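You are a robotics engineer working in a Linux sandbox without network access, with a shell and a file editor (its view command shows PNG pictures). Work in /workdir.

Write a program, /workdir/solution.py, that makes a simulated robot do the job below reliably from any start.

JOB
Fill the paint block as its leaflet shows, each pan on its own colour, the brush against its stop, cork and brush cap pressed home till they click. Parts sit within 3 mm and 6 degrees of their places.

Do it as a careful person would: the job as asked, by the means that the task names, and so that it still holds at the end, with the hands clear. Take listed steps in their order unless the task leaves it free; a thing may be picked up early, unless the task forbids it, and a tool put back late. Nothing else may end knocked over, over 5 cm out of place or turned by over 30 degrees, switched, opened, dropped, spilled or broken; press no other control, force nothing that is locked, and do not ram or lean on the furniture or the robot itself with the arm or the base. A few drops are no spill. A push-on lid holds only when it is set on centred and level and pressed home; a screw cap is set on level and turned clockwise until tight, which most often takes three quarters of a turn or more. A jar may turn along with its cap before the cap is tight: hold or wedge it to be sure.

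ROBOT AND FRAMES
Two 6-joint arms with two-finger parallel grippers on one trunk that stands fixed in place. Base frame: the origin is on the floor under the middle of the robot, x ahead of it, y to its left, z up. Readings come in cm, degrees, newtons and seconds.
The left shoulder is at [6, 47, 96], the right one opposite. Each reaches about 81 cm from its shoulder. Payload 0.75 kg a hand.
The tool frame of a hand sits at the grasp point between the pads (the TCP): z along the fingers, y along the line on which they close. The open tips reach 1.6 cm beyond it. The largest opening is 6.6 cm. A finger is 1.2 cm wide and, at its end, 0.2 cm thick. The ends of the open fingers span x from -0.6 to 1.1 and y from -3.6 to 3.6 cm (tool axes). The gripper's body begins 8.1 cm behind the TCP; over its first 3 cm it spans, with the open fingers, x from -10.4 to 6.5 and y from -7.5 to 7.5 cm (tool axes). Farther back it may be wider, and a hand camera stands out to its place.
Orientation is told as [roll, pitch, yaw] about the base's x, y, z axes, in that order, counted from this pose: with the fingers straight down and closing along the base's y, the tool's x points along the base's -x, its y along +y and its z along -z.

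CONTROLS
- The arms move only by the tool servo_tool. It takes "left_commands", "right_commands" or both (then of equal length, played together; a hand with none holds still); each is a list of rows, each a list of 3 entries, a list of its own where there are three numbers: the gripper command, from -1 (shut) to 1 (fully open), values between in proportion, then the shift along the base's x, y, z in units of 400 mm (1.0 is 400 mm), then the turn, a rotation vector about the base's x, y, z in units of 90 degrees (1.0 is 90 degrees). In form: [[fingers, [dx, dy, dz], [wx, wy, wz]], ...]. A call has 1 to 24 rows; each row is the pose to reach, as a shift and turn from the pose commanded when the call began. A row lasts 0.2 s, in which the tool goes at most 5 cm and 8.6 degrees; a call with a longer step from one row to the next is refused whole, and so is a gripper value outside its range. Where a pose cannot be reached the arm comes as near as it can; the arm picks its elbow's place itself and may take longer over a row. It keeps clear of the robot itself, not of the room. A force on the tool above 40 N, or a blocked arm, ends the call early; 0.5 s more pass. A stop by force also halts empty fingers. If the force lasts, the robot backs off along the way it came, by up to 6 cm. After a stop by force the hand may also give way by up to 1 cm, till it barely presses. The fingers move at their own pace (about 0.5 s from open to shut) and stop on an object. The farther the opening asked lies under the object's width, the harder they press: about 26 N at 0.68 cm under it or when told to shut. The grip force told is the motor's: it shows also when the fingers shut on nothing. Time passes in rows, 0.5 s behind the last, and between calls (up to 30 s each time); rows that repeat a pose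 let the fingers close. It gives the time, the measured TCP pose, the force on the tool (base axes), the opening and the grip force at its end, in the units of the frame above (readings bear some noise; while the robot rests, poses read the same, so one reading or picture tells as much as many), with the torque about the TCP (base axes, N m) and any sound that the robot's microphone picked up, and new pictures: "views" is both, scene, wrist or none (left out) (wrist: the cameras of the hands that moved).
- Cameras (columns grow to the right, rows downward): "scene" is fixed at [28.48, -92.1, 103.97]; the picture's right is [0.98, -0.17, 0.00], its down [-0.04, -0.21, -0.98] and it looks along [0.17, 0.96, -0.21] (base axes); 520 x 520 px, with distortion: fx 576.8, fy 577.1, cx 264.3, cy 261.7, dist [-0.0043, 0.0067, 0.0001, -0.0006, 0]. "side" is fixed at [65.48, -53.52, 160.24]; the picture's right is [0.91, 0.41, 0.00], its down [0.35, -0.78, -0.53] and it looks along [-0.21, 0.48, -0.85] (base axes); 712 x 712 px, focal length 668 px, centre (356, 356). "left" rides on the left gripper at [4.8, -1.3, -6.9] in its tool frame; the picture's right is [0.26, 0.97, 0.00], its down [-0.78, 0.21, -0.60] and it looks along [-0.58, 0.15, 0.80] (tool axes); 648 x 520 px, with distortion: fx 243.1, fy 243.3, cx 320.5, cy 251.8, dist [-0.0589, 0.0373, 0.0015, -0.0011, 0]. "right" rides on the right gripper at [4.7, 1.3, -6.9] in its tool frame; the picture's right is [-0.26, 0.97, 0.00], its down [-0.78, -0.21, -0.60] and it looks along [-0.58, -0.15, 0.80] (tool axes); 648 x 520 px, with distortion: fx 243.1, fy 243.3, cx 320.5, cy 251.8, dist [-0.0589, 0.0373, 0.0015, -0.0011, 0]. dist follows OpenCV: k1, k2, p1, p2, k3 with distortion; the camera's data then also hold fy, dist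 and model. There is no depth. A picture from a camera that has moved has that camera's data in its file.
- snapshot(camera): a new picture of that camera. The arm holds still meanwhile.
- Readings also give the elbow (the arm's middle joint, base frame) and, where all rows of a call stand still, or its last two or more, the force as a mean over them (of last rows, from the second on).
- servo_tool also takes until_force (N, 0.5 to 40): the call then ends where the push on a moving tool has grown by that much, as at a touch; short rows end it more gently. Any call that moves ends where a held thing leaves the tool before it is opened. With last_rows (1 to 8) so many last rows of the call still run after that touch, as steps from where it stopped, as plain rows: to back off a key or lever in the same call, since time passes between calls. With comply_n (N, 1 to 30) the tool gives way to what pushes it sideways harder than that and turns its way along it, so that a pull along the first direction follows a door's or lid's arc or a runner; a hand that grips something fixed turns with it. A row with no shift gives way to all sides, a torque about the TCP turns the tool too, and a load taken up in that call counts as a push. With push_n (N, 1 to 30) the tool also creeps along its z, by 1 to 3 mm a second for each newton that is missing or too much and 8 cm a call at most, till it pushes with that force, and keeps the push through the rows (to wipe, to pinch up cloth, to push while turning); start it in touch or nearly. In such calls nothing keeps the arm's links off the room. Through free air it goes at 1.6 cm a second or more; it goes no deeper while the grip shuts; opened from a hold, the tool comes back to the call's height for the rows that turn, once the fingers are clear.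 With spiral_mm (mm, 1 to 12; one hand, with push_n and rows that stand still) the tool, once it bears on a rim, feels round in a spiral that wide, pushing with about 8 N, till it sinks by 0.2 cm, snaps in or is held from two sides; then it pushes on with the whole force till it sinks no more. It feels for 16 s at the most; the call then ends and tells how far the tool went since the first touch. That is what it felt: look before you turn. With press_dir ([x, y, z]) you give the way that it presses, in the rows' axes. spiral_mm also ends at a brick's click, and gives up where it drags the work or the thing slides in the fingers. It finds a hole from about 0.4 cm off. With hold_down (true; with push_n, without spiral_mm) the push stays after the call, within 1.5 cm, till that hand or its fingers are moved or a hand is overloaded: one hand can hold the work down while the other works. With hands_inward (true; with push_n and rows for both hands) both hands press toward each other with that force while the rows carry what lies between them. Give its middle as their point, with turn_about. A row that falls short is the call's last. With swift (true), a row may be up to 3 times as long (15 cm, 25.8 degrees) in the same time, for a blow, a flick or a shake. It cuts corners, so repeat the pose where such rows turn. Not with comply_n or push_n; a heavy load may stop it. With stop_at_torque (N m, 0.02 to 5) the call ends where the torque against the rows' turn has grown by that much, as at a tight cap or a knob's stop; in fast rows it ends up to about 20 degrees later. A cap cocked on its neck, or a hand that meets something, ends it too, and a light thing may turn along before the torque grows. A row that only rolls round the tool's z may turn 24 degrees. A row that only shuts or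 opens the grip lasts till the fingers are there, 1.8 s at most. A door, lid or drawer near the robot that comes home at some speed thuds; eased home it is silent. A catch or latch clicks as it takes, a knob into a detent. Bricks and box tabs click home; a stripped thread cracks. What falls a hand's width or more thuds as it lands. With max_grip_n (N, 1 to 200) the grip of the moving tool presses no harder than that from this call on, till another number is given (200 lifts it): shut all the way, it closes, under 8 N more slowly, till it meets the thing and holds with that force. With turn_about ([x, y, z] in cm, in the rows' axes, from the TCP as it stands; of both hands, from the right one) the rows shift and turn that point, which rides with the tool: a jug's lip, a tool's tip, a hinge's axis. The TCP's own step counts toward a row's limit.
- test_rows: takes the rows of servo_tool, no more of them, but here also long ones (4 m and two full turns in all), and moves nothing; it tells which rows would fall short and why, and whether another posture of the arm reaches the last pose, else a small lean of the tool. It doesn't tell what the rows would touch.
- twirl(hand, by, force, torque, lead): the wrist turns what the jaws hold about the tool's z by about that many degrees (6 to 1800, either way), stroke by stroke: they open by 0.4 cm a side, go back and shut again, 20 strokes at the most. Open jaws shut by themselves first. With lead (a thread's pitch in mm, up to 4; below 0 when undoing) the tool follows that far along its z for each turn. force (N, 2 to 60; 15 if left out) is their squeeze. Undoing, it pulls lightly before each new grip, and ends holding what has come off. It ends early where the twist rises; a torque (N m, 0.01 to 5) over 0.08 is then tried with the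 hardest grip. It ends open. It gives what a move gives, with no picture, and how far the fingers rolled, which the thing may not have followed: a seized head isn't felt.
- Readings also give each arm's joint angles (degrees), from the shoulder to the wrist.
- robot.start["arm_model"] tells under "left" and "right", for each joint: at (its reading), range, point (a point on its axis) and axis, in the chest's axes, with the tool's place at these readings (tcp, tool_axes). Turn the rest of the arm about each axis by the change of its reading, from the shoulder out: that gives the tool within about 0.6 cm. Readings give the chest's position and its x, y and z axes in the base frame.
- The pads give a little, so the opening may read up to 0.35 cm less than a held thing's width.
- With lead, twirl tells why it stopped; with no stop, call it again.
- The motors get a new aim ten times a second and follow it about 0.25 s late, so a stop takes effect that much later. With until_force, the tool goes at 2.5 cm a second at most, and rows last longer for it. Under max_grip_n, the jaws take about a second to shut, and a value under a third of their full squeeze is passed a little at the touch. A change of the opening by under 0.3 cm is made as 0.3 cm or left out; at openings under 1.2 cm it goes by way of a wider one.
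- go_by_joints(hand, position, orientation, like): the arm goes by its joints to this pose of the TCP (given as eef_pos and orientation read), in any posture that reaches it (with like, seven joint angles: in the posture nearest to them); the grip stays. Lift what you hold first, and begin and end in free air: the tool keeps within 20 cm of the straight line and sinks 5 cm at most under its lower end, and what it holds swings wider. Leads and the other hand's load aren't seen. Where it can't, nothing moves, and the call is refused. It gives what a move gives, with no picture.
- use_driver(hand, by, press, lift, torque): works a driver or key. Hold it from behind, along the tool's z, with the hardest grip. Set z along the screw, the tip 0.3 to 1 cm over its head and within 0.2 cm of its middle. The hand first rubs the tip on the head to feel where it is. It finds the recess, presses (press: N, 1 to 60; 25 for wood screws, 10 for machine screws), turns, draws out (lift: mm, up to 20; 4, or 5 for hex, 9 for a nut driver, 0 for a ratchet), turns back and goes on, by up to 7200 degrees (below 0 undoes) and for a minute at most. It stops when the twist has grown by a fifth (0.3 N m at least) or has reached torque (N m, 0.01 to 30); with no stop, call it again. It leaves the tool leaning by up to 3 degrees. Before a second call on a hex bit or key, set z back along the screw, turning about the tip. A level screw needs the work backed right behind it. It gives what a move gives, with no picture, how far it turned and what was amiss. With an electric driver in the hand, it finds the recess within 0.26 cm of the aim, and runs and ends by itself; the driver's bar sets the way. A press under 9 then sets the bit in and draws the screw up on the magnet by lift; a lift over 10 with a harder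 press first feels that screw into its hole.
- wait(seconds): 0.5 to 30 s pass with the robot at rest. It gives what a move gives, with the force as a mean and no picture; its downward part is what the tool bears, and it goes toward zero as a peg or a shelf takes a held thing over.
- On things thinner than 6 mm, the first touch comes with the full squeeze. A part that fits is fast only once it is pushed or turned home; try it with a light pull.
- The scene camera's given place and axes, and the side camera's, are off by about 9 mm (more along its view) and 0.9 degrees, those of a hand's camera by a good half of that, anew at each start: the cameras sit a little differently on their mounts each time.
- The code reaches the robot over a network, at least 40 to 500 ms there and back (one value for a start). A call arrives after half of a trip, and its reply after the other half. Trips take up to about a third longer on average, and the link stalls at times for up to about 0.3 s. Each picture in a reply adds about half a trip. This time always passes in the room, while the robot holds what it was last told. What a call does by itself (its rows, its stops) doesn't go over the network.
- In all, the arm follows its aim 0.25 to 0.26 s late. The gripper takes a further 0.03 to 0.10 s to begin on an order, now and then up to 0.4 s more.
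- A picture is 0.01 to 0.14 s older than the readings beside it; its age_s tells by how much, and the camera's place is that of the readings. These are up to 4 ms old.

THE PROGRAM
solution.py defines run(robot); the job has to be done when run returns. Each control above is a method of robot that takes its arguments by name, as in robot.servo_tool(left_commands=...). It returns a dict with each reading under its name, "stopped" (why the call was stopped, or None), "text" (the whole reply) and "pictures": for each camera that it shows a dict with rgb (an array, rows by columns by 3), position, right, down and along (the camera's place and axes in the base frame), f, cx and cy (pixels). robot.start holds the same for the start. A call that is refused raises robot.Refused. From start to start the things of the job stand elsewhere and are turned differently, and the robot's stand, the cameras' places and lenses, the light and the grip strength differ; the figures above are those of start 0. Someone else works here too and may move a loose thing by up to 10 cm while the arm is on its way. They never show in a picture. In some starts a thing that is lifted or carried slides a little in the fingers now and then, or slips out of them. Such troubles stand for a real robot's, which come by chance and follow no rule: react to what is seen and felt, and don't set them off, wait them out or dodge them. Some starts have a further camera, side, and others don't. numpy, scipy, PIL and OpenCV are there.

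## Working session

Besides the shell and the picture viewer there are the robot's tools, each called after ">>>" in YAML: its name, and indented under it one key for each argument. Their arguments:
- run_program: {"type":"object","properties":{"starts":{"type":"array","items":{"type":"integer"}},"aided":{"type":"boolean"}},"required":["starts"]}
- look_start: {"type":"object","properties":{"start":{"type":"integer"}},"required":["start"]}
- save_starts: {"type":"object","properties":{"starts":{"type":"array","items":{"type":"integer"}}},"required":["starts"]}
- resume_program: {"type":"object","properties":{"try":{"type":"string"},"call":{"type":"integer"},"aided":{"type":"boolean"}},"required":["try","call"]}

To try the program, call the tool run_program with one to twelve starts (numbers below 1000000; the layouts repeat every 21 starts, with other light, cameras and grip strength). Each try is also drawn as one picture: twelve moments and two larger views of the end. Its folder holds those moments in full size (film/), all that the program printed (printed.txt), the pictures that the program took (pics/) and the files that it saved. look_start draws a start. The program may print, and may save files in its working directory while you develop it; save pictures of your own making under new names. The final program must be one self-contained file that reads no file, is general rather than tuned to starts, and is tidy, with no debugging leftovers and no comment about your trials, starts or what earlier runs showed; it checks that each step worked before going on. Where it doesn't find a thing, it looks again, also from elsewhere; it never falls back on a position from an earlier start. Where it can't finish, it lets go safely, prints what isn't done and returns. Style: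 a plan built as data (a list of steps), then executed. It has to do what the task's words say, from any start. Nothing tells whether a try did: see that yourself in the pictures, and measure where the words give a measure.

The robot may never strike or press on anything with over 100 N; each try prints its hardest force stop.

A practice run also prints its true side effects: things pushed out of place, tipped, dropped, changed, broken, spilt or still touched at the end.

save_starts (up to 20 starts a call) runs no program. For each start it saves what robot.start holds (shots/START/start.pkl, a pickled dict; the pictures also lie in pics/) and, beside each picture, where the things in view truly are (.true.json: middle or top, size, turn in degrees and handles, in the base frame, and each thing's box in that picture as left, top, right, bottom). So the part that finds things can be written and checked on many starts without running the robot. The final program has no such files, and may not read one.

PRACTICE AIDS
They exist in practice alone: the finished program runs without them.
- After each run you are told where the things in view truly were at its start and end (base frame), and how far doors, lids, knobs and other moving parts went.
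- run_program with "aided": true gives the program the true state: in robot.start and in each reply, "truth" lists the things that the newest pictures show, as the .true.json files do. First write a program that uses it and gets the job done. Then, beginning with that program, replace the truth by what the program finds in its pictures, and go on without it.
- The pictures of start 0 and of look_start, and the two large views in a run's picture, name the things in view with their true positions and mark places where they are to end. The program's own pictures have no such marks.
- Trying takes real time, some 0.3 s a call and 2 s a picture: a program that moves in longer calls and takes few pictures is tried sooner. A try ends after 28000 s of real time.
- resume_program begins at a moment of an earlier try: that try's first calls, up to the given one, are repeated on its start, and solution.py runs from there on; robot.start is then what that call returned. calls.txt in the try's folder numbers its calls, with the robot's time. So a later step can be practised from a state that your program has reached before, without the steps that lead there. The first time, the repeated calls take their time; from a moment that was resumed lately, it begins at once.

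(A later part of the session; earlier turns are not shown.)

View /tmp/end.png

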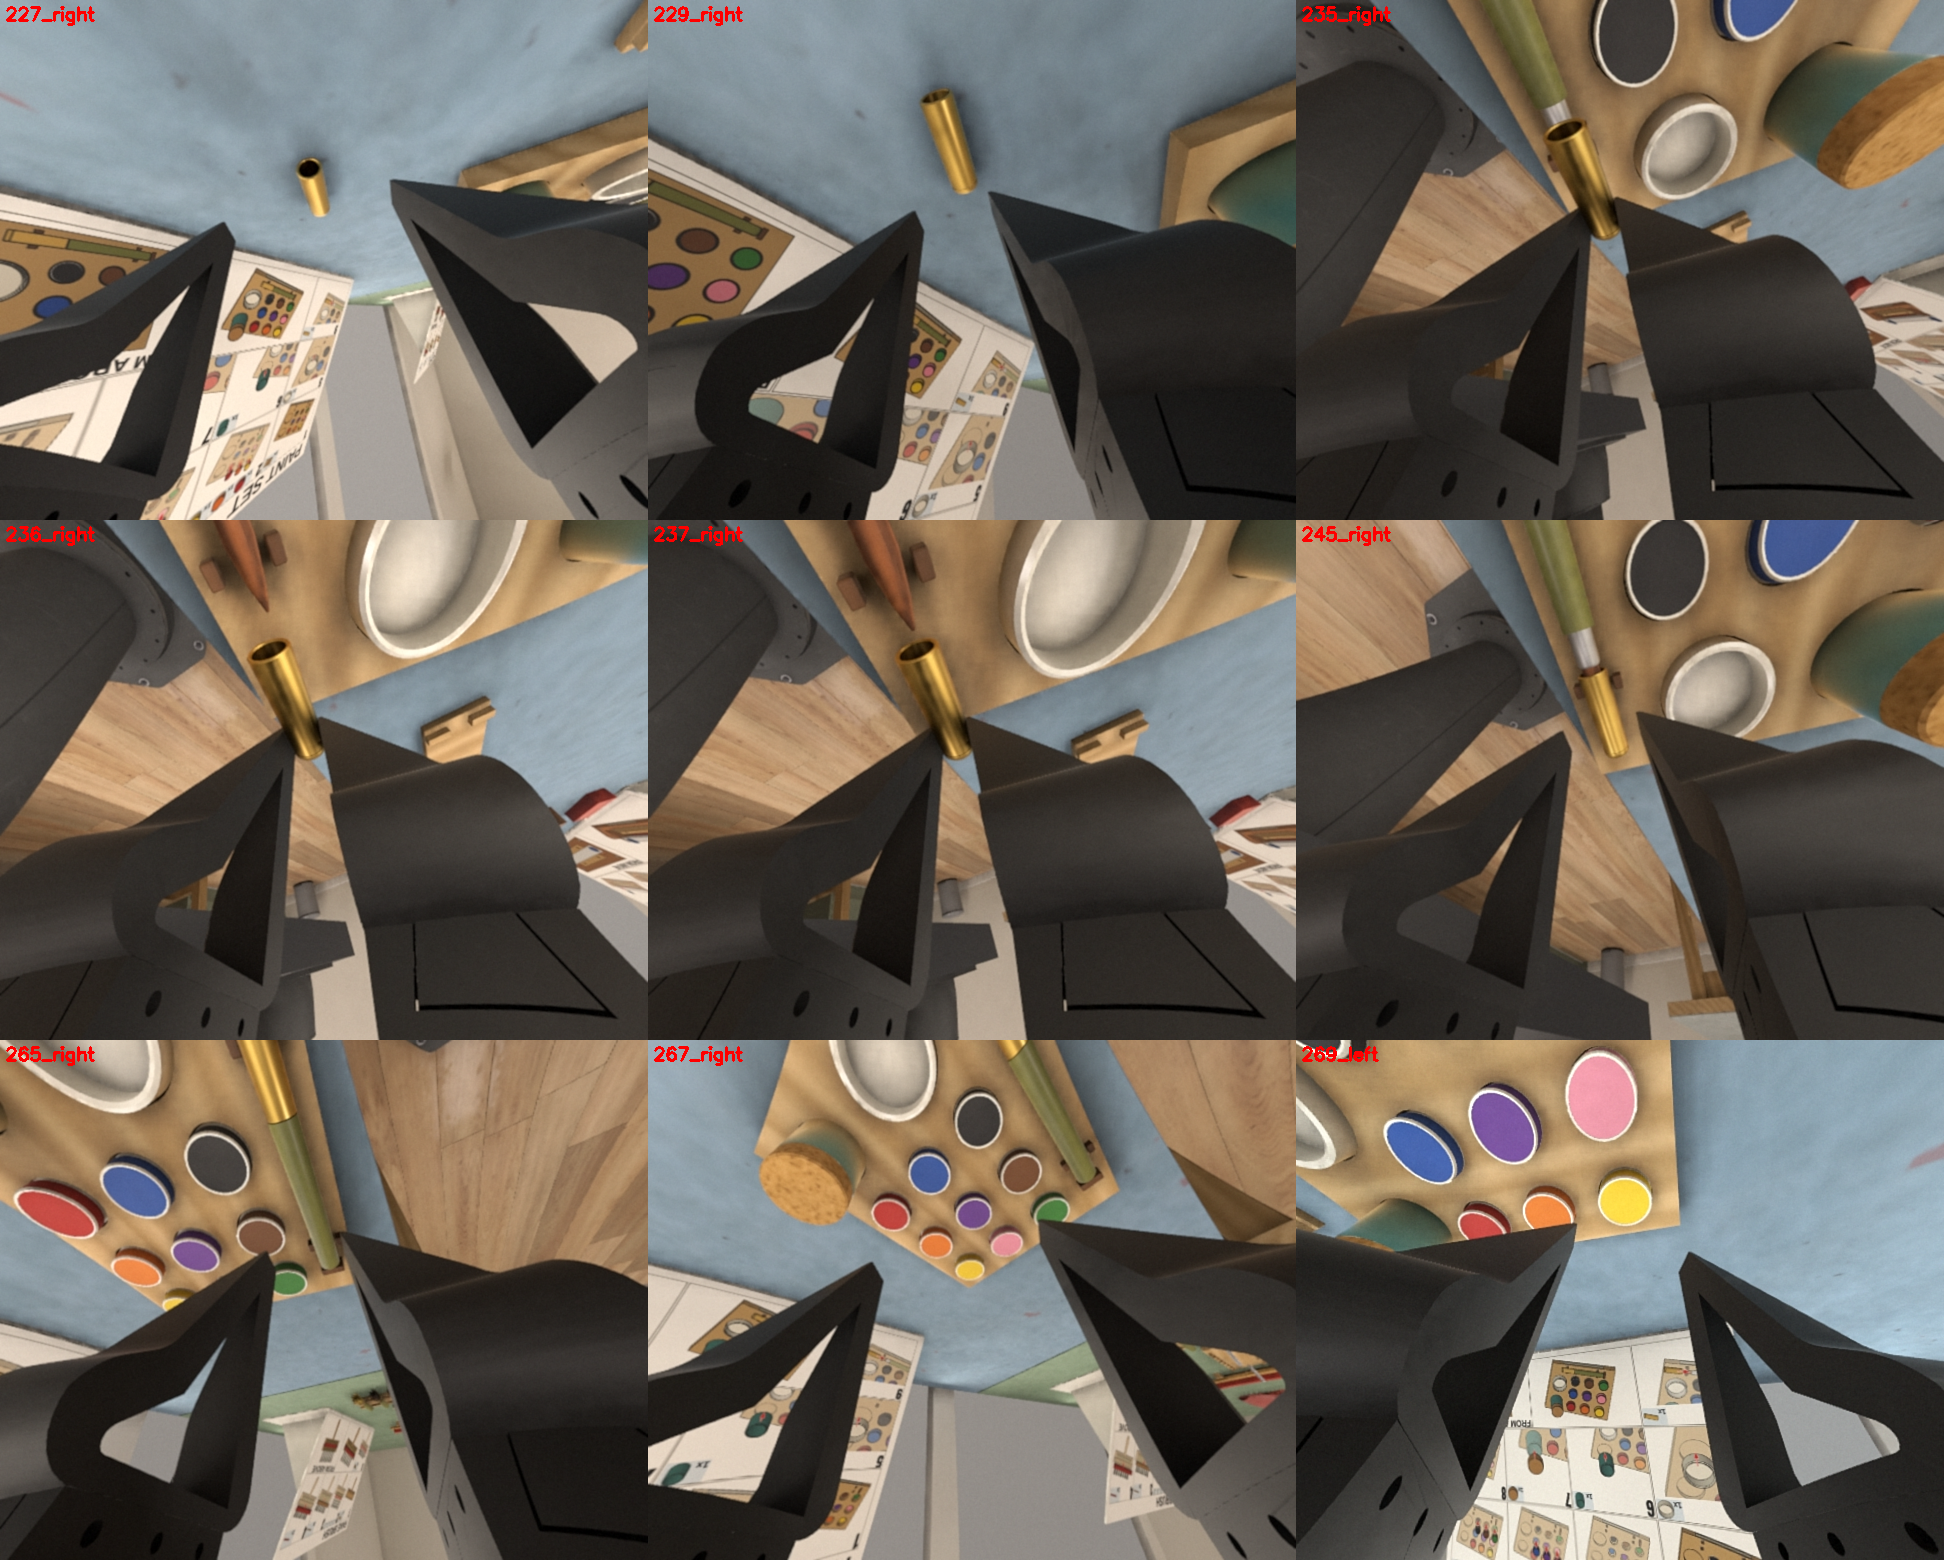

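>>> run_program:
  starts: [212,213,214,215,216,217,218,219,220,221,222,223]

```text
start 212: the program ran to its end; ended at 589 s after 227 calls; force stops 0; side effects: none; picture: runs/048_start212/film.png
truly, at the start (base frame, cm): paint block middle [54.9, 2.8, 75.3], turned -97.0 degrees; yellow paint pan middle [64.8, 24.2, 74.8], turned -123.0 degrees; orange paint pan middle [58.7, 31.1, 74.8], turned -81.0 degrees; red paint pan middle [59.4, 16.9, 74.8], turned -11.0 degrees; pink paint pan middle [64.6, 17.5, 74.8], turned -90.0 degrees; purple paint pan middle [40.1, 30.2, 74.8], turned -93.0 degrees; blue paint pan middle [53.2, 27.2, 74.8], turned -100.0 degrees; green paint pan middle [52.2, 17.9, 74.8], turned -171.0 degrees; brown paint pan middle [39.8, 14.4, 74.8], turned -54.0 degrees; black paint pan middle [40.6, 21.2, 74.8], turned 78.0 degrees; teal water pot middle [41.2, 4.5, 76.1], turned -1.0 degrees; white mixing dish middle [54.1, -17.2, 74.9], turned -109.0 degrees; pocket brush middle [45.2, -17.3, 75.2], turned 28.0 degrees; cork stopper middle [60.9, -28.6, 75.1], turned 19.0 degrees; brass brush cap middle [43.7, -28.1, 74.6], turned -133.0 degrees; brush rest middle [44.6, -16.0, 74.6], turned -62.0 degrees
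truly, at the end (base frame, cm): paint block middle [45.7, 4.5, 75.3], turned -98.0 degrees; yellow paint pan middle [52.1, 10.9, 75.7], turned -140.0 degrees; orange paint pan middle [51.6, 6.6, 75.7], turned -106.0 degrees; red paint pan middle [51.0, 2.2, 75.7], turned -26.0 degrees; pink paint pan middle [47.7, 11.5, 75.7], turned -104.0 degrees; purple paint pan middle [47.2, 7.1, 75.7], turned -110.0 degrees; blue paint pan middle [46.7, 2.8, 75.7], turned -125.0 degrees; green paint pan middle [43.4, 12.1, 75.7], turned 177.0 degrees; brown paint pan middle [42.8, 7.7, 75.7], turned -56.0 degrees; black paint pan middle [42.2, 3.3, 75.7], turned 65.0 degrees; teal water pot middle [49.7, -2.7, 77.0], turned -21.0 degrees; white mixing dish middle [43.3, -1.9, 75.8], turned -91.0 degrees; pocket brush middle [39.0, 5.7, 76.2], turned -8.0 degrees; cork stopper middle [49.7, -2.7, 79.3], turned 45.0 degrees; brass brush cap middle [38.4, 1.0, 76.2], turned 172.0 degrees; raw ink stick middle [44.7, -49.5, 74.6], turned -95.0 degrees
the paint block is filled

start 213: the program ran to its end; ended at 606 s after 226 calls; force stops 0; side effects: none; picture: runs/048_start213/film.png
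truly, at the start (base frame, cm): paint block middle [58.6, 0.7, 75.3], turned -89.0 degrees; yellow paint pan middle [59.8, 15.7, 74.8], turned -81.0 degrees; orange paint pan middle [70.7, 32.8, 74.8], turned 2.0 degrees; red paint pan middle [46.3, 17.6, 74.8], turned -179.0 degrees; pink paint pan middle [64.5, 24.1, 74.8], turned -60.0 degrees; purple paint pan middle [51.2, 26.4, 74.8], turned -25.0 degrees; blue paint pan middle [45.9, 27.1, 74.8], turned -108.0 degrees; green paint pan middle [44.8, 11.4, 74.8], turned -71.0 degrees; brown paint pan middle [41.1, 22.3, 74.8], turned 85.0 degrees; black paint pan middle [51.2, 35.9, 74.8], turned 8.0 degrees; teal water pot middle [43.3, 4.9, 76.1], turned 142.0 degrees; white mixing dish middle [47.4, -30.8, 74.9], turned 108.0 degrees; pocket brush middle [42.0, -18.1, 75.2], turned 12.0 degrees; cork stopper middle [61.5, -31.4, 75.1], turned 61.0 degrees; brass brush cap middle [57.1, -16.9, 74.6], turned -35.0 degrees; brush rest middle [41.7, -16.6, 74.6], turned -78.0 degrees
truly, at the end (base frame, cm): paint block middle [45.4, 4.5, 75.3], turned -89.0 degrees; yellow paint pan middle [51.0, 11.8, 75.7], turned -89.0 degrees; orange paint pan middle [51.0, 7.4, 75.7], turned -37.0 degrees; red paint pan middle [51.0, 3.0, 75.7], turned 172.0 degrees; pink paint pan middle [46.5, 11.8, 75.7], turned -70.0 degrees; purple paint pan middle [46.6, 7.4, 75.7], turned -45.0 degrees; blue paint pan middle [46.6, 3.0, 75.7], turned -129.0 degrees; green paint pan middle [42.1, 11.7, 75.7], turned -74.0 degrees; brown paint pan middle [42.2, 7.3, 75.7], turned 72.0 degrees; black paint pan middle [42.3, 2.9, 75.7], turned 30.0 degrees; teal water pot middle [50.5, -2.1, 77.0], turned 133.0 degrees; white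 mixing dish middle [43.8, -2.0, 75.8], turned 146.0 degrees; pocket brush middle [38.7, 4.7, 76.2], turned 0.0 degrees; cork stopper middle [50.5, -2.1, 79.3], turned 91.0 degrees; brass brush cap middle [38.7, -0.1, 76.2], turned 0.0 degrees; flax quill middle [32.2, 54.4, 75.2], turned 180.0 degrees
the paint block is filled

start 214: the program ran to its end; ended at 610 s after 237 calls; force stops 0; side effects: none; picture: runs/048_start214/film.png
truly, at the start (base frame, cm): paint block middle [58.5, 3.7, 75.3], turned -87.0 degrees; yellow paint pan middle [63.5, 23.6, 74.8], turned 157.0 degrees; orange paint pan middle [62.1, 31.2, 74.8], turned -144.0 degrees; red paint pan middle [43.9, 15.6, 74.8], turned -120.0 degrees; pink paint pan middle [63.4, 18.0, 74.8], turned -171.0 degrees; purple paint pan middle [46.9, 21.5, 74.8], turned -95.0 degrees; blue paint pan middle [57.8, 24.5, 74.8], turned -110.0 degrees; green paint pan middle [52.1, 20.0, 74.8], turned -77.0 degrees; brown paint pan middle [44.7, 34.6, 74.8], turned -112.0 degrees; black paint pan middle [44.9, 26.9, 74.8], turned -88.0 degrees; teal water pot middle [59.5, -13.2, 76.1], turned -162.0 degrees; white mixing dish middle [43.0, 0.8, 74.9], turned 124.0 degrees; pocket brush middle [49.3, -14.7, 75.2], turned 25.0 degrees; cork stopper middle [63.8, -23.6, 75.1], turned -171.0 degrees; brass brush cap middle [40.6, -27.3, 74.6], turned 156.0 degrees; brush rest middle [48.7, -13.3, 74.6], turned -65.0 degrees
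truly, at the end (base frame, cm): paint block middle [45.7, 4.4, 75.3], turned -87.0 degrees; yellow paint pan middle [51.0, 11.9, 75.7], turned 141.0 degrees; orange paint pan middle [51.2, 7.5, 75.7], turned -171.0 degrees; red paint pan middle [51.4, 3.1, 75.7], turned -125.0 degrees; pink paint pan middle [46.5, 11.7, 75.7], turned 174.0 degrees; purple paint pan middle [46.7, 7.3, 75.7], turned -107.0 degrees; blue paint pan middle [47.0, 2.9, 75.7], turned -134.0 degrees; green paint pan middle [42.1, 11.5, 75.7], turned -92.0 degrees; brown paint pan middle [42.4, 7.1, 75.7], turned -142.0 degrees; black paint pan middle [42.6, 2.7, 75.7], turned -102.0 degrees; teal water pot middle [51.0, -2.0, 77.0], turned -150.0 degrees; white mixing dish middle [44.4, -2.2, 75.8], turned 134.0 degrees; pocket brush middle [39.0, 4.4, 76.2], turned 2.0 degrees; cork stopper middle [51.0, -2.0, 79.3], turned -148.0 degrees; brass brush cap middle [39.2, -0.4, 76.2], turned -178.0 degrees; iris leaf quill middle [28.2, 54.3, 75.2], turned 0.0 degrees
draw the block near: the right arm stopped: stopped in row 8 (right hand): the held thing left the tool; the commanded pose is now the measured one
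the paint block is filled

start 215: the program ran to its end; ended at 616 s after 239 calls; force stops 0; side effects: none; picture: runs/048_start215/film.png
truly, at the start (base frame, cm): paint block middle [59.5, -2.5, 75.3], turned -89.0 degrees; yellow paint pan middle [59.3, 22.0, 74.8], turned -91.0 degrees; orange paint pan middle [72.4, 27.2, 74.8], turned -58.0 degrees; red paint pan middle [41.8, -1.6, 74.8], turned -8.0 degrees; pink paint pan middle [61.0, 13.3, 74.8], turned -91.0 degrees; purple paint pan middle [40.5, 23.2, 74.8], turned 104.0 degrees; blue paint pan middle [53.2, 19.7, 74.8], turned -150.0 degrees; green paint pan middle [53.6, 11.5, 74.8], turned -94.0 degrees; brown paint pan middle [43.1, 8.4, 74.8], turned -127.0 degrees; black paint pan middle [49.1, 29.0, 74.8], turned 35.0 degrees; teal water pot middle [41.5, -9.5, 76.1], turned -144.0 degrees; white mixing dish middle [54.6, -39.8, 74.9], turned -52.0 degrees; pocket brush middle [56.4, -27.8, 75.2], turned -2.0 degrees; cork stopper middle [71.5, -29.3, 75.1], turned -162.0 degrees; brass brush cap middle [44.5, -32.2, 74.6], turned -47.0 degrees; brush rest middle [56.6, -26.4, 74.6], turned -92.0 degrees
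truly, at the end (base frame, cm): paint block middle [45.7, -2.4, 75.3], turned -90.0 degrees; yellow paint pan middle [51.4, 4.9, 75.7], turned -109.0 degrees; orange paint pan middle [51.4, 0.4, 75.7], turned -88.0 degrees; red paint pan middle [51.4, -4.0, 75.7], turned -17.0 degrees; pink paint pan middle [47.0, 4.8, 75.7], turned -107.0 degrees; purple paint pan middle [47.0, 0.4, 75.7], turned 90.0 degrees; blue paint pan middle [46.9, -4.0, 75.7], turned -172.0 degrees; green paint pan middle [42.5, 4.8, 75.7], turned -107.0 degrees; brown paint pan middle [42.5, 0.4, 75.7], turned -133.0 degrees; black paint pan middle [42.5, -4.0, 75.7], turned 3.0 degrees; teal water pot middle [50.7, -9.0, 77.0], turned -150.0 degrees; white mixing dish middle [44.2, -8.9, 75.8], turned 4.0 degrees; pocket brush middle [39.0, -2.1, 76.2], turned 0.0 degrees; cork stopper middle [50.7, -9.0, 79.3], turned -137.0 degrees; brass brush cap middle [39.0, -6.9, 76.2], turned 180.0 degrees; flax quill middle [32.2, 49.3, 75.2], turned 180.0 degrees
the paint block is filled

start 216: the program ran to its end; ended at 684 s after 236 calls; force stops 0; side effects: none; picture: runs/048_start216/film.png
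truly, at the start (base frame, cm): paint block middle [57.5, -6.7, 75.3], turned -92.0 degrees; yellow paint pan middle [50.8, 16.2, 74.8], turned -64.0 degrees; orange paint pan middle [58.7, 23.4, 74.8], turned -120.0 degrees; red paint pan middle [45.3, 15.7, 74.8], turned -175.0 degrees; pink paint pan middle [60.4, 7.5, 74.8], turned -96.0 degrees; purple paint pan middle [45.7, 25.4, 74.8], turned -51.0 degrees; blue paint pan middle [63.7, 17.2, 74.8], turned -69.0 degrees; green paint pan middle [42.7, 5.8, 74.8], turned -99.0 degrees; brown paint pan middle [37.7, 16.4, 74.8], turned -75.0 degrees; black paint pan middle [53.0, 24.6, 74.8], turned -21.0 degrees; teal water pot middle [66.2, -36.7, 76.1], turned -1.0 degrees; white mixing dish middle [40.7, -10.6, 74.9], turned 5.0 degrees; pocket brush middle [41.0, -23.2, 75.2], turned 9.0 degrees; cork stopper middle [53.8, -24.4, 75.1], turned 29.0 degrees; brass brush cap middle [46.1, -33.2, 74.6], turned -140.0 degrees; iris leaf quill middle [39.6, 44.3, 75.2], turned 0.0 degrees
truly, at the end (base frame, cm): paint block middle [46.3, 1.6, 75.3], turned -94.0 degrees; yellow paint pan middle [52.4, 8.4, 75.7], turned -70.0 degrees; orange paint pan middle [52.1, 4.0, 75.7], turned -140.0 degrees; red paint pan middle [51.8, -0.4, 75.7], turned -174.0 degrees; pink paint pan middle [48.0, 8.7, 75.7], turned -104.0 degrees; purple paint pan middle [47.7, 4.3, 75.7], turned -70.0 degrees; blue paint pan middle [47.4, -0.1, 75.7], turned -91.0 degrees; green paint pan middle [43.6, 9.0, 75.7], turned -97.0 degrees; brown paint pan middle [43.3, 4.6, 75.7], turned -81.0 degrees; black paint pan middle [43.0, 0.3, 75.7], turned -48.0 degrees; teal water pot middle [50.8, -5.4, 77.0], turned 32.0 degrees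; white mixing dish middle [44.3, -4.9, 75.8], turned 15.0 degrees; pocket brush middle [39.6, 2.3, 76.2], turned -5.0 degrees; cork stopper middle [50.8, -5.4, 79.3], turned 47.0 degrees; brass brush cap middle [39.2, -2.5, 76.2], turned -4.0 degrees; iris leaf quill middle [28.2, 44.3, 75.2], turned 0.0 degrees
the paint block is filled

start 217: the program ran to its end; ended at 637 s after 257 calls; force stops 0; side effects: none; picture: runs/048_start217/film.png
truly, at the start (base frame, cm): paint block middle [58.7, -8.3, 75.3], turned -88.0 degrees; yellow paint pan middle [54.1, 14.6, 74.8], turned 52.0 degrees; orange paint pan middle [64.6, 18.4, 74.8], turned -153.0 degrees; red paint pan middle [38.7, 7.5, 74.8], turned -99.0 degrees; pink paint pan middle [58.3, 7.7, 74.8], turned -97.0 degrees; purple paint pan middle [42.4, 25.3, 74.8], turned -36.0 degrees; blue paint pan middle [65.3, 12.3, 74.8], turned -145.0 degrees; green paint pan middle [49.3, 5.8, 74.8], turned 170.0 degrees; brown paint pan middle [41.3, 15.2, 74.8], turned 133.0 degrees; black paint pan middle [46.7, 17.2, 74.8], turned -108.0 degrees; teal water pot middle [45.3, -16.0, 76.1], turned -71.0 degrees; white mixing dish middle [42.2, -4.2, 74.9], turned 63.0 degrees; pocket brush middle [41.1, -26.3, 75.2], turned 16.0 degrees; cork stopper middle [53.8, -42.1, 75.1], turned 69.0 degrees; brass brush cap middle [52.4, -29.2, 74.6], turned -10.0 degrees; brush rest middle [40.7, -24.9, 74.6], turned -74.0 degrees
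truly, at the end (base frame, cm): paint block middle [45.5, 1.5, 75.3], turned -90.0 degrees; yellow paint pan middle [51.1, 8.6, 75.7], turned 76.0 degrees; orange paint pan middle [51.2, 4.3, 75.7], turned -169.0 degrees; red paint pan middle [51.2, -0.2, 75.7], turned -74.0 degrees; pink paint pan middle [46.7, 8.8, 75.7], turned -83.0 degrees; purple paint pan middle [46.8, 4.3, 75.7], turned -32.0 degrees; blue paint pan middle [46.8, -0.1, 75.7], turned -164.0 degrees; green paint pan middle [42.4, 8.7, 75.7], turned 166.0 degrees; brown paint pan middle [42.3, 4.2, 75.7], turned 136.0 degrees; black paint pan middle [42.4, -0.1, 75.7], turned -125.0 degrees; teal water pot middle [50.5, -5.2, 77.0], turned -66.0 degrees; white mixing dish middle [44.0, -5.1, 75.8], turned 39.0 degrees; pocket brush middle [38.8, 1.8, 76.2], turned 0.0 degrees; cork stopper middle [50.5, -5.2, 79.3], turned 102.0 degrees; brass brush cap middle [38.8, -3.0, 76.2], turned 180.0 degrees; iris leaf quill middle [28.2, 44.3, 75.2], turned 0.0 degrees
the paint block is filled

start 218: the program ran to its end; ended at 654 s after 258 calls; force stops 0; side effects: none; picture: runs/048_start218/film.png
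truly, at the start (base frame, cm): paint block middle [58.5, -10.2, 75.3], turned -84.0 degrees; yellow paint pan middle [48.1, 16.0, 74.8], turned -96.0 degrees; orange paint pan middle [65.9, 22.9, 74.8], turned 114.0 degrees; red paint pan middle [41.2, 6.1, 74.8], turned -13.0 degrees; pink paint pan middle [64.6, 5.5, 74.8], turned -111.0 degrees; purple paint pan middle [42.5, 24.6, 74.8], turned -145.0 degrees; blue paint pan middle [62.7, 16.0, 74.8], turned -95.0 degrees; green paint pan middle [54.9, 7.1, 74.8], turned 83.0 degrees; brown paint pan middle [40.6, 16.4, 74.8], turned -75.0 degrees; black paint pan middle [57.6, 22.4, 74.8], turned -109.0 degrees; teal water pot middle [57.6, -32.7, 76.1], turned -96.0 degrees; white mixing dish middle [41.5, -1.3, 74.9], turned 10.0 degrees; pocket brush middle [45.1, -16.2, 75.2], turned 6.0 degrees; cork stopper middle [64.8, -39.9, 75.1], turned -114.0 degrees; brass brush cap middle [44.5, -30.6, 74.6], turned 0.0 degrees; brush rest middle [45.0, -14.7, 74.6], turned -84.0 degrees
truly, at the end (base frame, cm): paint block middle [45.4, 3.0, 75.3], turned -81.0 degrees; yellow paint pan middle [49.7, 11.0, 75.7], turned -70.0 degrees; orange paint pan middle [50.4, 6.7, 75.7], turned 93.0 degrees; red paint pan middle [51.1, 2.3, 75.7], turned -10.0 degrees; pink paint pan middle [45.4, 10.3, 75.7], turned -109.0 degrees; purple paint pan middle [46.1, 6.0, 75.7], turned -161.0 degrees; blue paint pan middle [46.8, 1.6, 75.7], turned -105.0 degrees; green paint pan middle [41.0, 9.6, 75.7], turned 84.0 degrees; brown paint pan middle [41.7, 5.3, 75.7], turned -73.0 degrees; black paint pan middle [42.4, 0.9, 75.7], turned -116.0 degrees; teal water pot middle [51.3, -2.8, 77.0], turned -69.0 degrees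; white mixing dish middle [44.8, -3.8, 75.8], turned 0.0 degrees; pocket brush middle [38.7, 2.3, 76.2], turned 9.0 degrees; cork stopper middle [51.3, -2.8, 79.3], turned -78.0 degrees; brass brush cap middle [39.4, -2.5, 76.2], turned -171.0 degrees; iris leaf quill middle [28.2, 44.3, 75.2], turned 0.0 degrees
draw the block near: the block has moved
the paint block is filled

start 219: the program ran to its end; ended at 613 s after 235 calls; force stops 0; side effects: none; picture: runs/048_start219/film.png
truly, at the start (base frame, cm): paint block middle [55.3, -6.7, 75.3], turned -84.0 degrees; yellow paint pan middle [45.7, 15.7, 74.8], turned -101.0 degrees; orange paint pan middle [63.1, 20.5, 74.8], turned -41.0 degrees; red paint pan middle [39.5, 7.5, 74.8], turned -23.0 degrees; pink paint pan middle [57.4, 9.5, 74.8], turned 32.0 degrees; purple paint pan middle [39.7, 24.7, 74.8], turned -23.0 degrees; blue paint pan middle [54.4, 17.1, 74.8], turned -139.0 degrees; green paint pan middle [51.4, 10.7, 74.8], turned -115.0 degrees; brown paint pan middle [44.8, 10.4, 74.8], turned 117.0 degrees; black paint pan middle [46.2, 25.8, 74.8], turned -114.0 degrees; teal water pot middle [46.3, -37.0, 76.1], turned 27.0 degrees; white mixing dish middle [40.9, -15.0, 74.9], turned -83.0 degrees; pocket brush middle [42.3, -25.3, 75.2], turned -28.0 degrees; cork stopper middle [57.3, -27.7, 75.1], turned 106.0 degrees; brass brush cap middle [63.7, -25.9, 74.6], turned -136.0 degrees; brush rest middle [43.1, -24.0, 74.6], turned -118.0 degrees
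truly, at the end (base frame, cm): paint block middle [45.7, -4.6, 75.3], turned -85.0 degrees; yellow paint pan middle [50.6, 3.2, 75.7], turned -108.0 degrees; orange paint pan middle [51.1, -1.2, 75.7], turned -63.0 degrees; red paint pan middle [51.4, -5.7, 75.7], turned -39.0 degrees; pink paint pan middle [46.3, 2.7, 75.7], turned 19.0 degrees; purple paint pan middle [46.7, -1.7, 75.7], turned -21.0 degrees; blue paint pan middle [47.1, -6.0, 75.7], turned -150.0 degrees; green paint pan middle [41.9, 2.4, 75.7], turned -118.0 degrees; brown paint pan middle [42.2, -2.1, 75.7], turned 106.0 degrees; black paint pan middle [42.7, -6.5, 75.7], turned -92.0 degrees; teal water pot middle [51.4, -10.7, 77.0], turned 52.0 degrees; white mixing dish middle [44.7, -11.3, 75.8], turned -93.0 degrees; pocket brush middle [39.0, -4.9, 76.2], turned 5.0 degrees; cork stopper middle [51.4, -10.7, 79.3], turned 123.0 degrees; brass brush cap middle [39.4, -9.7, 76.2], turned -175.0 degrees; iris leaf quill middle [28.2, 44.3, 75.2], turned 0.0 degrees
the paint block is filled

start 220: the program ran to its end; ended at 821 s after 277 calls; force stops 0; side effects: none; picture: runs/048_start220/film.png
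truly, at the start (base frame, cm): paint block middle [56.2, -17.0, 75.3], turned -90.0 degrees; yellow paint pan middle [49.1, 1.8, 74.8], turned -93.0 degrees; orange paint pan middle [62.2, 8.1, 74.8], turned -170.0 degrees; red paint pan middle [41.8, -16.4, 74.8], turned -170.0 degrees; pink paint pan middle [62.4, -1.4, 74.8], turned -123.0 degrees; purple paint pan middle [47.8, 15.6, 74.8], turned -140.0 degrees; blue paint pan middle [55.2, 1.6, 74.8], turned -166.0 degrees; green paint pan middle [42.7, -6.2, 74.8], turned 37.0 degrees; brown paint pan middle [44.1, 8.9, 74.8], turned -115.0 degrees; black paint pan middle [56.3, 12.9, 74.8], turned -102.0 degrees; teal water pot middle [52.8, -34.1, 76.1], turned 2.0 degrees; white mixing dish middle [54.3, -42.0, 74.9], turned -128.0 degrees; pocket brush middle [42.2, -26.1, 75.2], turned 16.0 degrees; cork stopper middle [62.8, -32.0, 75.1], turned -25.0 degrees; brass brush cap middle [51.9, -52.3, 74.6], turned 158.0 degrees; brush rest middle [41.9, -24.6, 74.6], turned -74.0 degrees
truly, at the end (base frame, cm): paint block middle [45.9, -2.9, 75.3], turned -91.0 degrees; yellow paint pan middle [51.6, 4.3, 75.7], turned -89.0 degrees; orange paint pan middle [51.6, -0.1, 75.7], turned 178.0 degrees; red paint pan middle [51.5, -4.5, 75.7], turned -178.0 degrees; pink paint pan middle [47.2, 4.4, 75.7], turned -47.0 degrees; purple paint pan middle [47.1, 0.0, 75.7], turned -151.0 degrees; blue paint pan middle [47.1, -4.4, 75.7], turned -132.0 degrees; green paint pan middle [42.8, 4.3, 75.7], turned 63.0 degrees; brown paint pan middle [42.8, 0.0, 75.7], turned -122.0 degrees; black paint pan middle [42.7, -4.5, 75.7], turned -122.0 degrees; teal water pot middle [50.8, -9.5, 77.0], turned 27.0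 degrees; white mixing dish middle [44.3, -9.5, 75.8], turned -66.0 degrees; pocket brush middle [39.2, -2.4, 76.2], turned -1.0 degrees; cork stopper middle [50.8, -9.5, 79.3], turned 4.0 degrees; brass brush cap middle [39.1, -7.3, 76.2], turned 179.0 degrees; iris leaf quill middle [28.2, 34.3, 75.2], turned 0.0 degrees
seat the dish: the right arm stopped: stopped in row 7 (right hand): the held thing left the tool; the commanded pose is now the measured one
the paint block is filled

start 221: the program ran to its end; ended at 632 s after 232 calls; force stops 0; side effects: none; picture: runs/048_start221/film.png
truly, at the start (base frame, cm): paint block middle [51.1, -7.2, 75.3], turned 21.0 degrees; yellow paint pan middle [53.6, 16.4, 74.8], turned -119.0 degrees; orange paint pan middle [58.2, 26.7, 74.8], turned -150.0 degrees; red paint pan middle [39.5, 12.3, 74.8], turned 46.0 degrees; pink paint pan middle [59.9, 7.6, 74.8], turned 107.0 degrees; purple paint pan middle [40.2, 26.3, 74.8], turned 133.0 degrees; blue paint pan middle [65.0, 12.4, 74.8], turned 109.0 degrees; green paint pan middle [54.0, 10.1, 74.8], turned -67.0 degrees; brown paint pan middle [48.6, 9.8, 74.8], turned -80.0 degrees; black paint pan middle [41.2, 20.5, 74.8], turned 64.0 degrees; teal water pot middle [61.2, -24.3, 76.1], turned -149.0 degrees; white mixing dish middle [60.4, -40.5, 74.9], turned 69.0 degrees; pocket brush middle [44.4, -26.7, 75.2], turned 20.0 degrees; cork stopper middle [41.8, -43.1, 75.1], turned 150.0 degrees; brass brush cap middle [52.1, -34.3, 74.6], turned -51.0 degrees; brush rest middle [43.9, -25.2, 74.6], turned -70.0 degrees
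truly, at the end (base frame, cm): paint block middle [45.3, -1.7, 75.3], turned -79.0 degrees; yellow paint pan middle [49.3, 6.5, 75.7], turned -128.0 degrees; orange paint pan middle [50.1, 2.2, 75.7], turned -115.0 degrees; red paint pan middle [51.0, -2.2, 75.7], turned 31.0 degrees; pink paint pan middle [45.0, 5.6, 75.7], turned 96.0 degrees; purple paint pan middle [45.9, 1.3, 75.7], turned 175.0 degrees; blue paint pan middle [46.8, -3.1, 75.7], turned 87.0 degrees; green paint pan middle [40.7, 4.8, 75.7], turned -102.0 degrees; brown paint pan middle [41.5, 0.4, 75.7], turned -93.0 degrees; black paint pan middle [42.4, -3.9, 75.7], turned 56.0 degrees; teal water pot middle [51.5, -7.2, 77.0], turned -131.0 degrees; white mixing dish middle [45.0, -8.5, 75.8], turned 147.0 degrees; pocket brush middle [38.6, -2.7, 76.2], turned 11.0 degrees; cork stopper middle [51.5, -7.2, 79.3], turned -175.0 degrees; brass brush cap middle [39.5, -7.5, 76.2], turned 11.0 degrees; flax quill middle [32.2, 44.3, 75.2], turned 180.0 degrees
draw the block near: the block has moved
the paint block is filled

start 222: the program ran to its end; ended at 594 s after 234 calls; force stops 0; side effects: none; picture: runs/048_start222/film.png
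truly, at the start (base frame, cm): paint block middle [56.7, 0.1, 75.3], turned -90.0 degrees; yellow paint pan middle [50.6, 25.8, 74.8], turned -169.0 degrees; orange paint pan middle [57.3, 33.7, 74.8], turned -60.0 degrees; red paint pan middle [41.8, 8.6, 74.8], turned -165.0 degrees; pink paint pan middle [56.2, 17.5, 74.8], turned 133.0 degrees; purple paint pan middle [40.0, 30.4, 74.8], turned 152.0 degrees; blue paint pan middle [60.9, 23.0, 74.8], turned 152.0 degrees; green paint pan middle [47.6, 15.4, 74.8], turned 125.0 degrees; brown paint pan middle [42.7, 21.0, 74.8], turned -148.0 degrees; black paint pan middle [47.0, 32.3, 74.8], turned 158.0 degrees; teal water pot middle [48.1, -32.2, 76.1], turned -158.0 degrees; white mixing dish middle [39.0, -4.0, 74.9], turned 52.0 degrees; pocket brush middle [41.4, -19.8, 75.2], turned -21.0 degrees; cork stopper middle [59.9, -17.7, 75.1], turned 147.0 degrees; brass brush cap middle [50.4, -23.8, 74.6], turned -159.0 degrees; brush rest middle [42.0, -18.4, 74.6], turned -111.0 degrees
truly, at the end (base frame, cm): paint block middle [45.9, 0.3, 75.3], turned -89.0 degrees; yellow paint pan middle [51.3, 7.6, 75.7], turned 175.0 degrees; orange paint pan middle [51.4, 3.3, 75.7], turned -90.0 degrees; red paint pan middle [51.5, -1.3, 75.7], turned -145.0 degrees; pink paint pan middle [46.9, 7.5, 75.7], turned 119.0 degrees; purple paint pan middle [47.1, 3.1, 75.7], turned 130.0 degrees; blue paint pan middle [47.1, -1.3, 75.7], turned 126.0 degrees; green paint pan middle [42.5, 7.4, 75.7], turned 115.0 degrees; brown paint pan middle [42.6, 3.0, 75.7], turned -162.0 degrees; black paint pan middle [42.7, -1.4, 75.7], turned 125.0 degrees; teal water pot middle [51.0, -6.3, 77.0], turned -136.0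 degrees; white mixing dish middle [44.4, -6.4, 75.8], turned 46.0 degrees; pocket brush middle [39.1, 0.5, 76.2], turned 1.0 degrees; cork stopper middle [51.0, -6.3, 79.3], turned 159.0 degrees; brass brush cap middle [39.2, -4.3, 76.2], turned 1.0 degrees; iris leaf quill middle [28.2, 54.4, 75.2], turned 0.0 degrees
draw the block near: the block has moved
the paint block is filled

start 223: the program ran to its end; ended at 619 s after 239 calls; force stops 0; side effects: none; picture: runs/048_start223/film.png
truly, at the start (base frame, cm): paint block middle [56.7, -9.1, 75.3], turned -85.0 degrees; yellow paint pan middle [56.7, 19.9, 74.8], turned -18.0 degrees; orange paint pan middle [64.0, 25.3, 74.8], turned 149.0 degrees; red paint pan middle [44.2, 10.6, 74.8], turned -19.0 degrees; pink paint pan middle [64.4, 12.4, 74.8], turned 113.0 degrees; purple paint pan middle [43.6, 21.2, 74.8], turned 70.0 degrees; blue paint pan middle [44.0, 4.0, 74.8], turned -153.0 degrees; green paint pan middle [52.3, 12.5, 74.8], turned -60.0 degrees; brown paint pan middle [49.5, 7.1, 74.8], turned 88.0 degrees; black paint pan middle [50.4, 21.5, 74.8], turned -114.0 degrees; teal water pot middle [41.2, -14.9, 76.1], turned -54.0 degrees; white mixing dish middle [60.4, -27.6, 74.9], turned -2.0 degrees; pocket brush middle [42.8, -30.1, 75.2], turned 20.0 degrees; cork stopper middle [73.6, -33.4, 75.1], turned -50.0 degrees; brass brush cap middle [53.5, -24.8, 74.6], turned -15.0 degrees; brush rest middle [42.4, -28.7, 74.6], turned -70.0 degrees
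truly, at the end (base frame, cm): paint block middle [46.1, -2.6, 75.3], turned -83.0 degrees; yellow paint pan middle [50.8, 5.2, 75.7], turned -33.0 degrees; orange paint pan middle [51.2, 0.9, 75.7], turned 93.0 degrees; red paint pan middle [51.8, -3.5, 75.7], turned -42.0 degrees; pink paint pan middle [46.3, 4.6, 75.7], turned 97.0 degrees; purple paint pan middle [46.8, 0.3, 75.7], turned 54.0 degrees; blue paint pan middle [47.5, -4.1, 75.7], turned -136.0 degrees; green paint pan middle [41.9, 4.2, 75.7], turned -64.0 degrees; brown paint pan middle [42.5, -0.3, 75.7], turned 78.0 degrees; black paint pan middle [43.1, -4.6, 75.7], turned -139.0 degrees; teal water pot middle [51.8, -8.6, 77.0], turned -58.0 degrees; white mixing dish middle [45.3, -9.4, 75.8], turned 52.0 degrees; pocket brush middle [39.3, -3.1, 76.2], turned 7.0 degrees; cork stopper middle [51.8, -8.6, 79.3], turned -32.0 degrees; brass brush cap middle [39.9, -7.9, 76.2], turned -173.0 degrees; brush rest middle [42.4, -28.7, 74.6], turned -70.0 degrees
draw the block near: the block has moved
the paint block is filled
```

```bash
cd /workdir && cmp solution.py solution_047.py && echo same && wc -l solution.py && python3 -c "import ast;ast.parse(open('solution.py').read());print('parses')" && grep -nE "open\(|pickle|imwrite|\.save\(|truth|np\.load" solution.py | head; ls -d */ | tail -30; sed -n 1,40p judge.py
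```

```text
same
2504 solution.py
parses
my/
pics/
runs/
shots/
src/
src_v0/
src_v1/
src_v2/
src_v3/
src_v4/
src_v5/
src_v6/
src_v7/
src_v8/
src_v9/
start0/
import numpy as np,sys
# block x y yaw | yellow orange red pink purple blue green brown black pot dish brush cork cap (x y)
H=[(-7.2,5.6),(-2.8,5.6),(1.6,5.6),(-7.2,1.2),(-2.8,1.2),(1.6,1.2),(-7.2,-3.2),(-2.8,-3.2),(1.6,-3.2),(6.6,5),(6.6,-1.6),(-.3,-6.7),(6.6,5),(4.5,-6.7)]
H=np.array(H)@[1,1j]
for l in sys.stdin:
    v=np.array(l.split(),float)
    if not len(v):continue
    P=v[4:].reshape(-1,2)@[1,1j];b=v[1]+1j*v[2]
    a=min(np.radians(v[3]+np.arange(-.5,.51,.05)),key=lambda a:(abs((P-b)*np.exp(-1j*a)-H)**2).sum())
    d=(P-b)*np.exp(-1j*a)-H
    print(int(v[0]),'worst %.2f'%abs(d).max(),'brush',np.round(d[11],2),'cap',np.round(d[13],2),'brush-cap %.2f'%abs(P[11]-P[13]))
```

```bash
cd /workdir && ls runs | tail -30; d=$(ls -d runs/* | tail -1); ls $d | head -30
```

```text
046_start184
046_start185
046_start190
046_start192
046_start193
046_start194
047_start200
047_start201
047_start202
047_start203
047_start204
047_start205
047_start206
047_start207
047_start208
047_start209
047_start210
047_start211
048_start212
048_start213
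048_start214
048_start215
048_start216
048_start217
048_start218
048_start219
048_start220
048_start221
048_start222
048_start223
calls.txt
film
film.png
pics
printed.txt
solution.py
```

```bash
cd /workdir && for d in runs/047_* runs/048_*; do cmp -s $d/solution.py solution.py && s=same || s=DIFFERENT; echo "== $d $s"; tail -n 4 $d/printed.txt; done
```

```text
== runs/047_start200 same
the paint block is filled
== runs/047_start201 same
the paint block is filled
== runs/047_start202 same
the paint block is filled
== runs/047_start203 same
the paint block is filled
== runs/047_start204 same
the paint block is filled
== runs/047_start205 same
the paint block is filled
== runs/047_start206 same
the paint block is filled
== runs/047_start207 same
the paint block is filled
== runs/047_start208 same
the paint block is filled
== runs/047_start209 same
the paint block is filled
== runs/047_start210 same
the paint block is filled
== runs/047_start211 same
seat the dish: the right arm stopped: stopped in row 6 (right hand): the held thing left the tool; the commanded pose is now the measured one
the paint block is filled
== runs/048_start212 same
the paint block is filled
== runs/048_start213 same
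the paint block is filled
== runs/048_start214 same
draw the block near: the right arm stopped: stopped in row 8 (right hand): the held thing left the tool; the commanded pose is now the measured one
the paint block is filled
== runs/048_start215 same
the paint block is filled
== runs/048_start216 same
the paint block is filled
== runs/048_start217 same
the paint block is filled
== runs/048_start218 same
draw the block near: the block has moved
the paint block is filled
== runs/048_start219 same
the paint block is filled
== runs/048_start220 same
seat the dish: the right arm stopped: stopped in row 7 (right hand): the held thing left the tool; the commanded pose is now the measured one
the paint block is filled
== runs/048_start221 same
draw the block near: the block has moved
the paint block is filled
== runs/048_start222 same
draw the block near: the block has moved
the paint block is filled
== runs/048_start223 same
draw the block near: the block has moved
the paint block is filled
```

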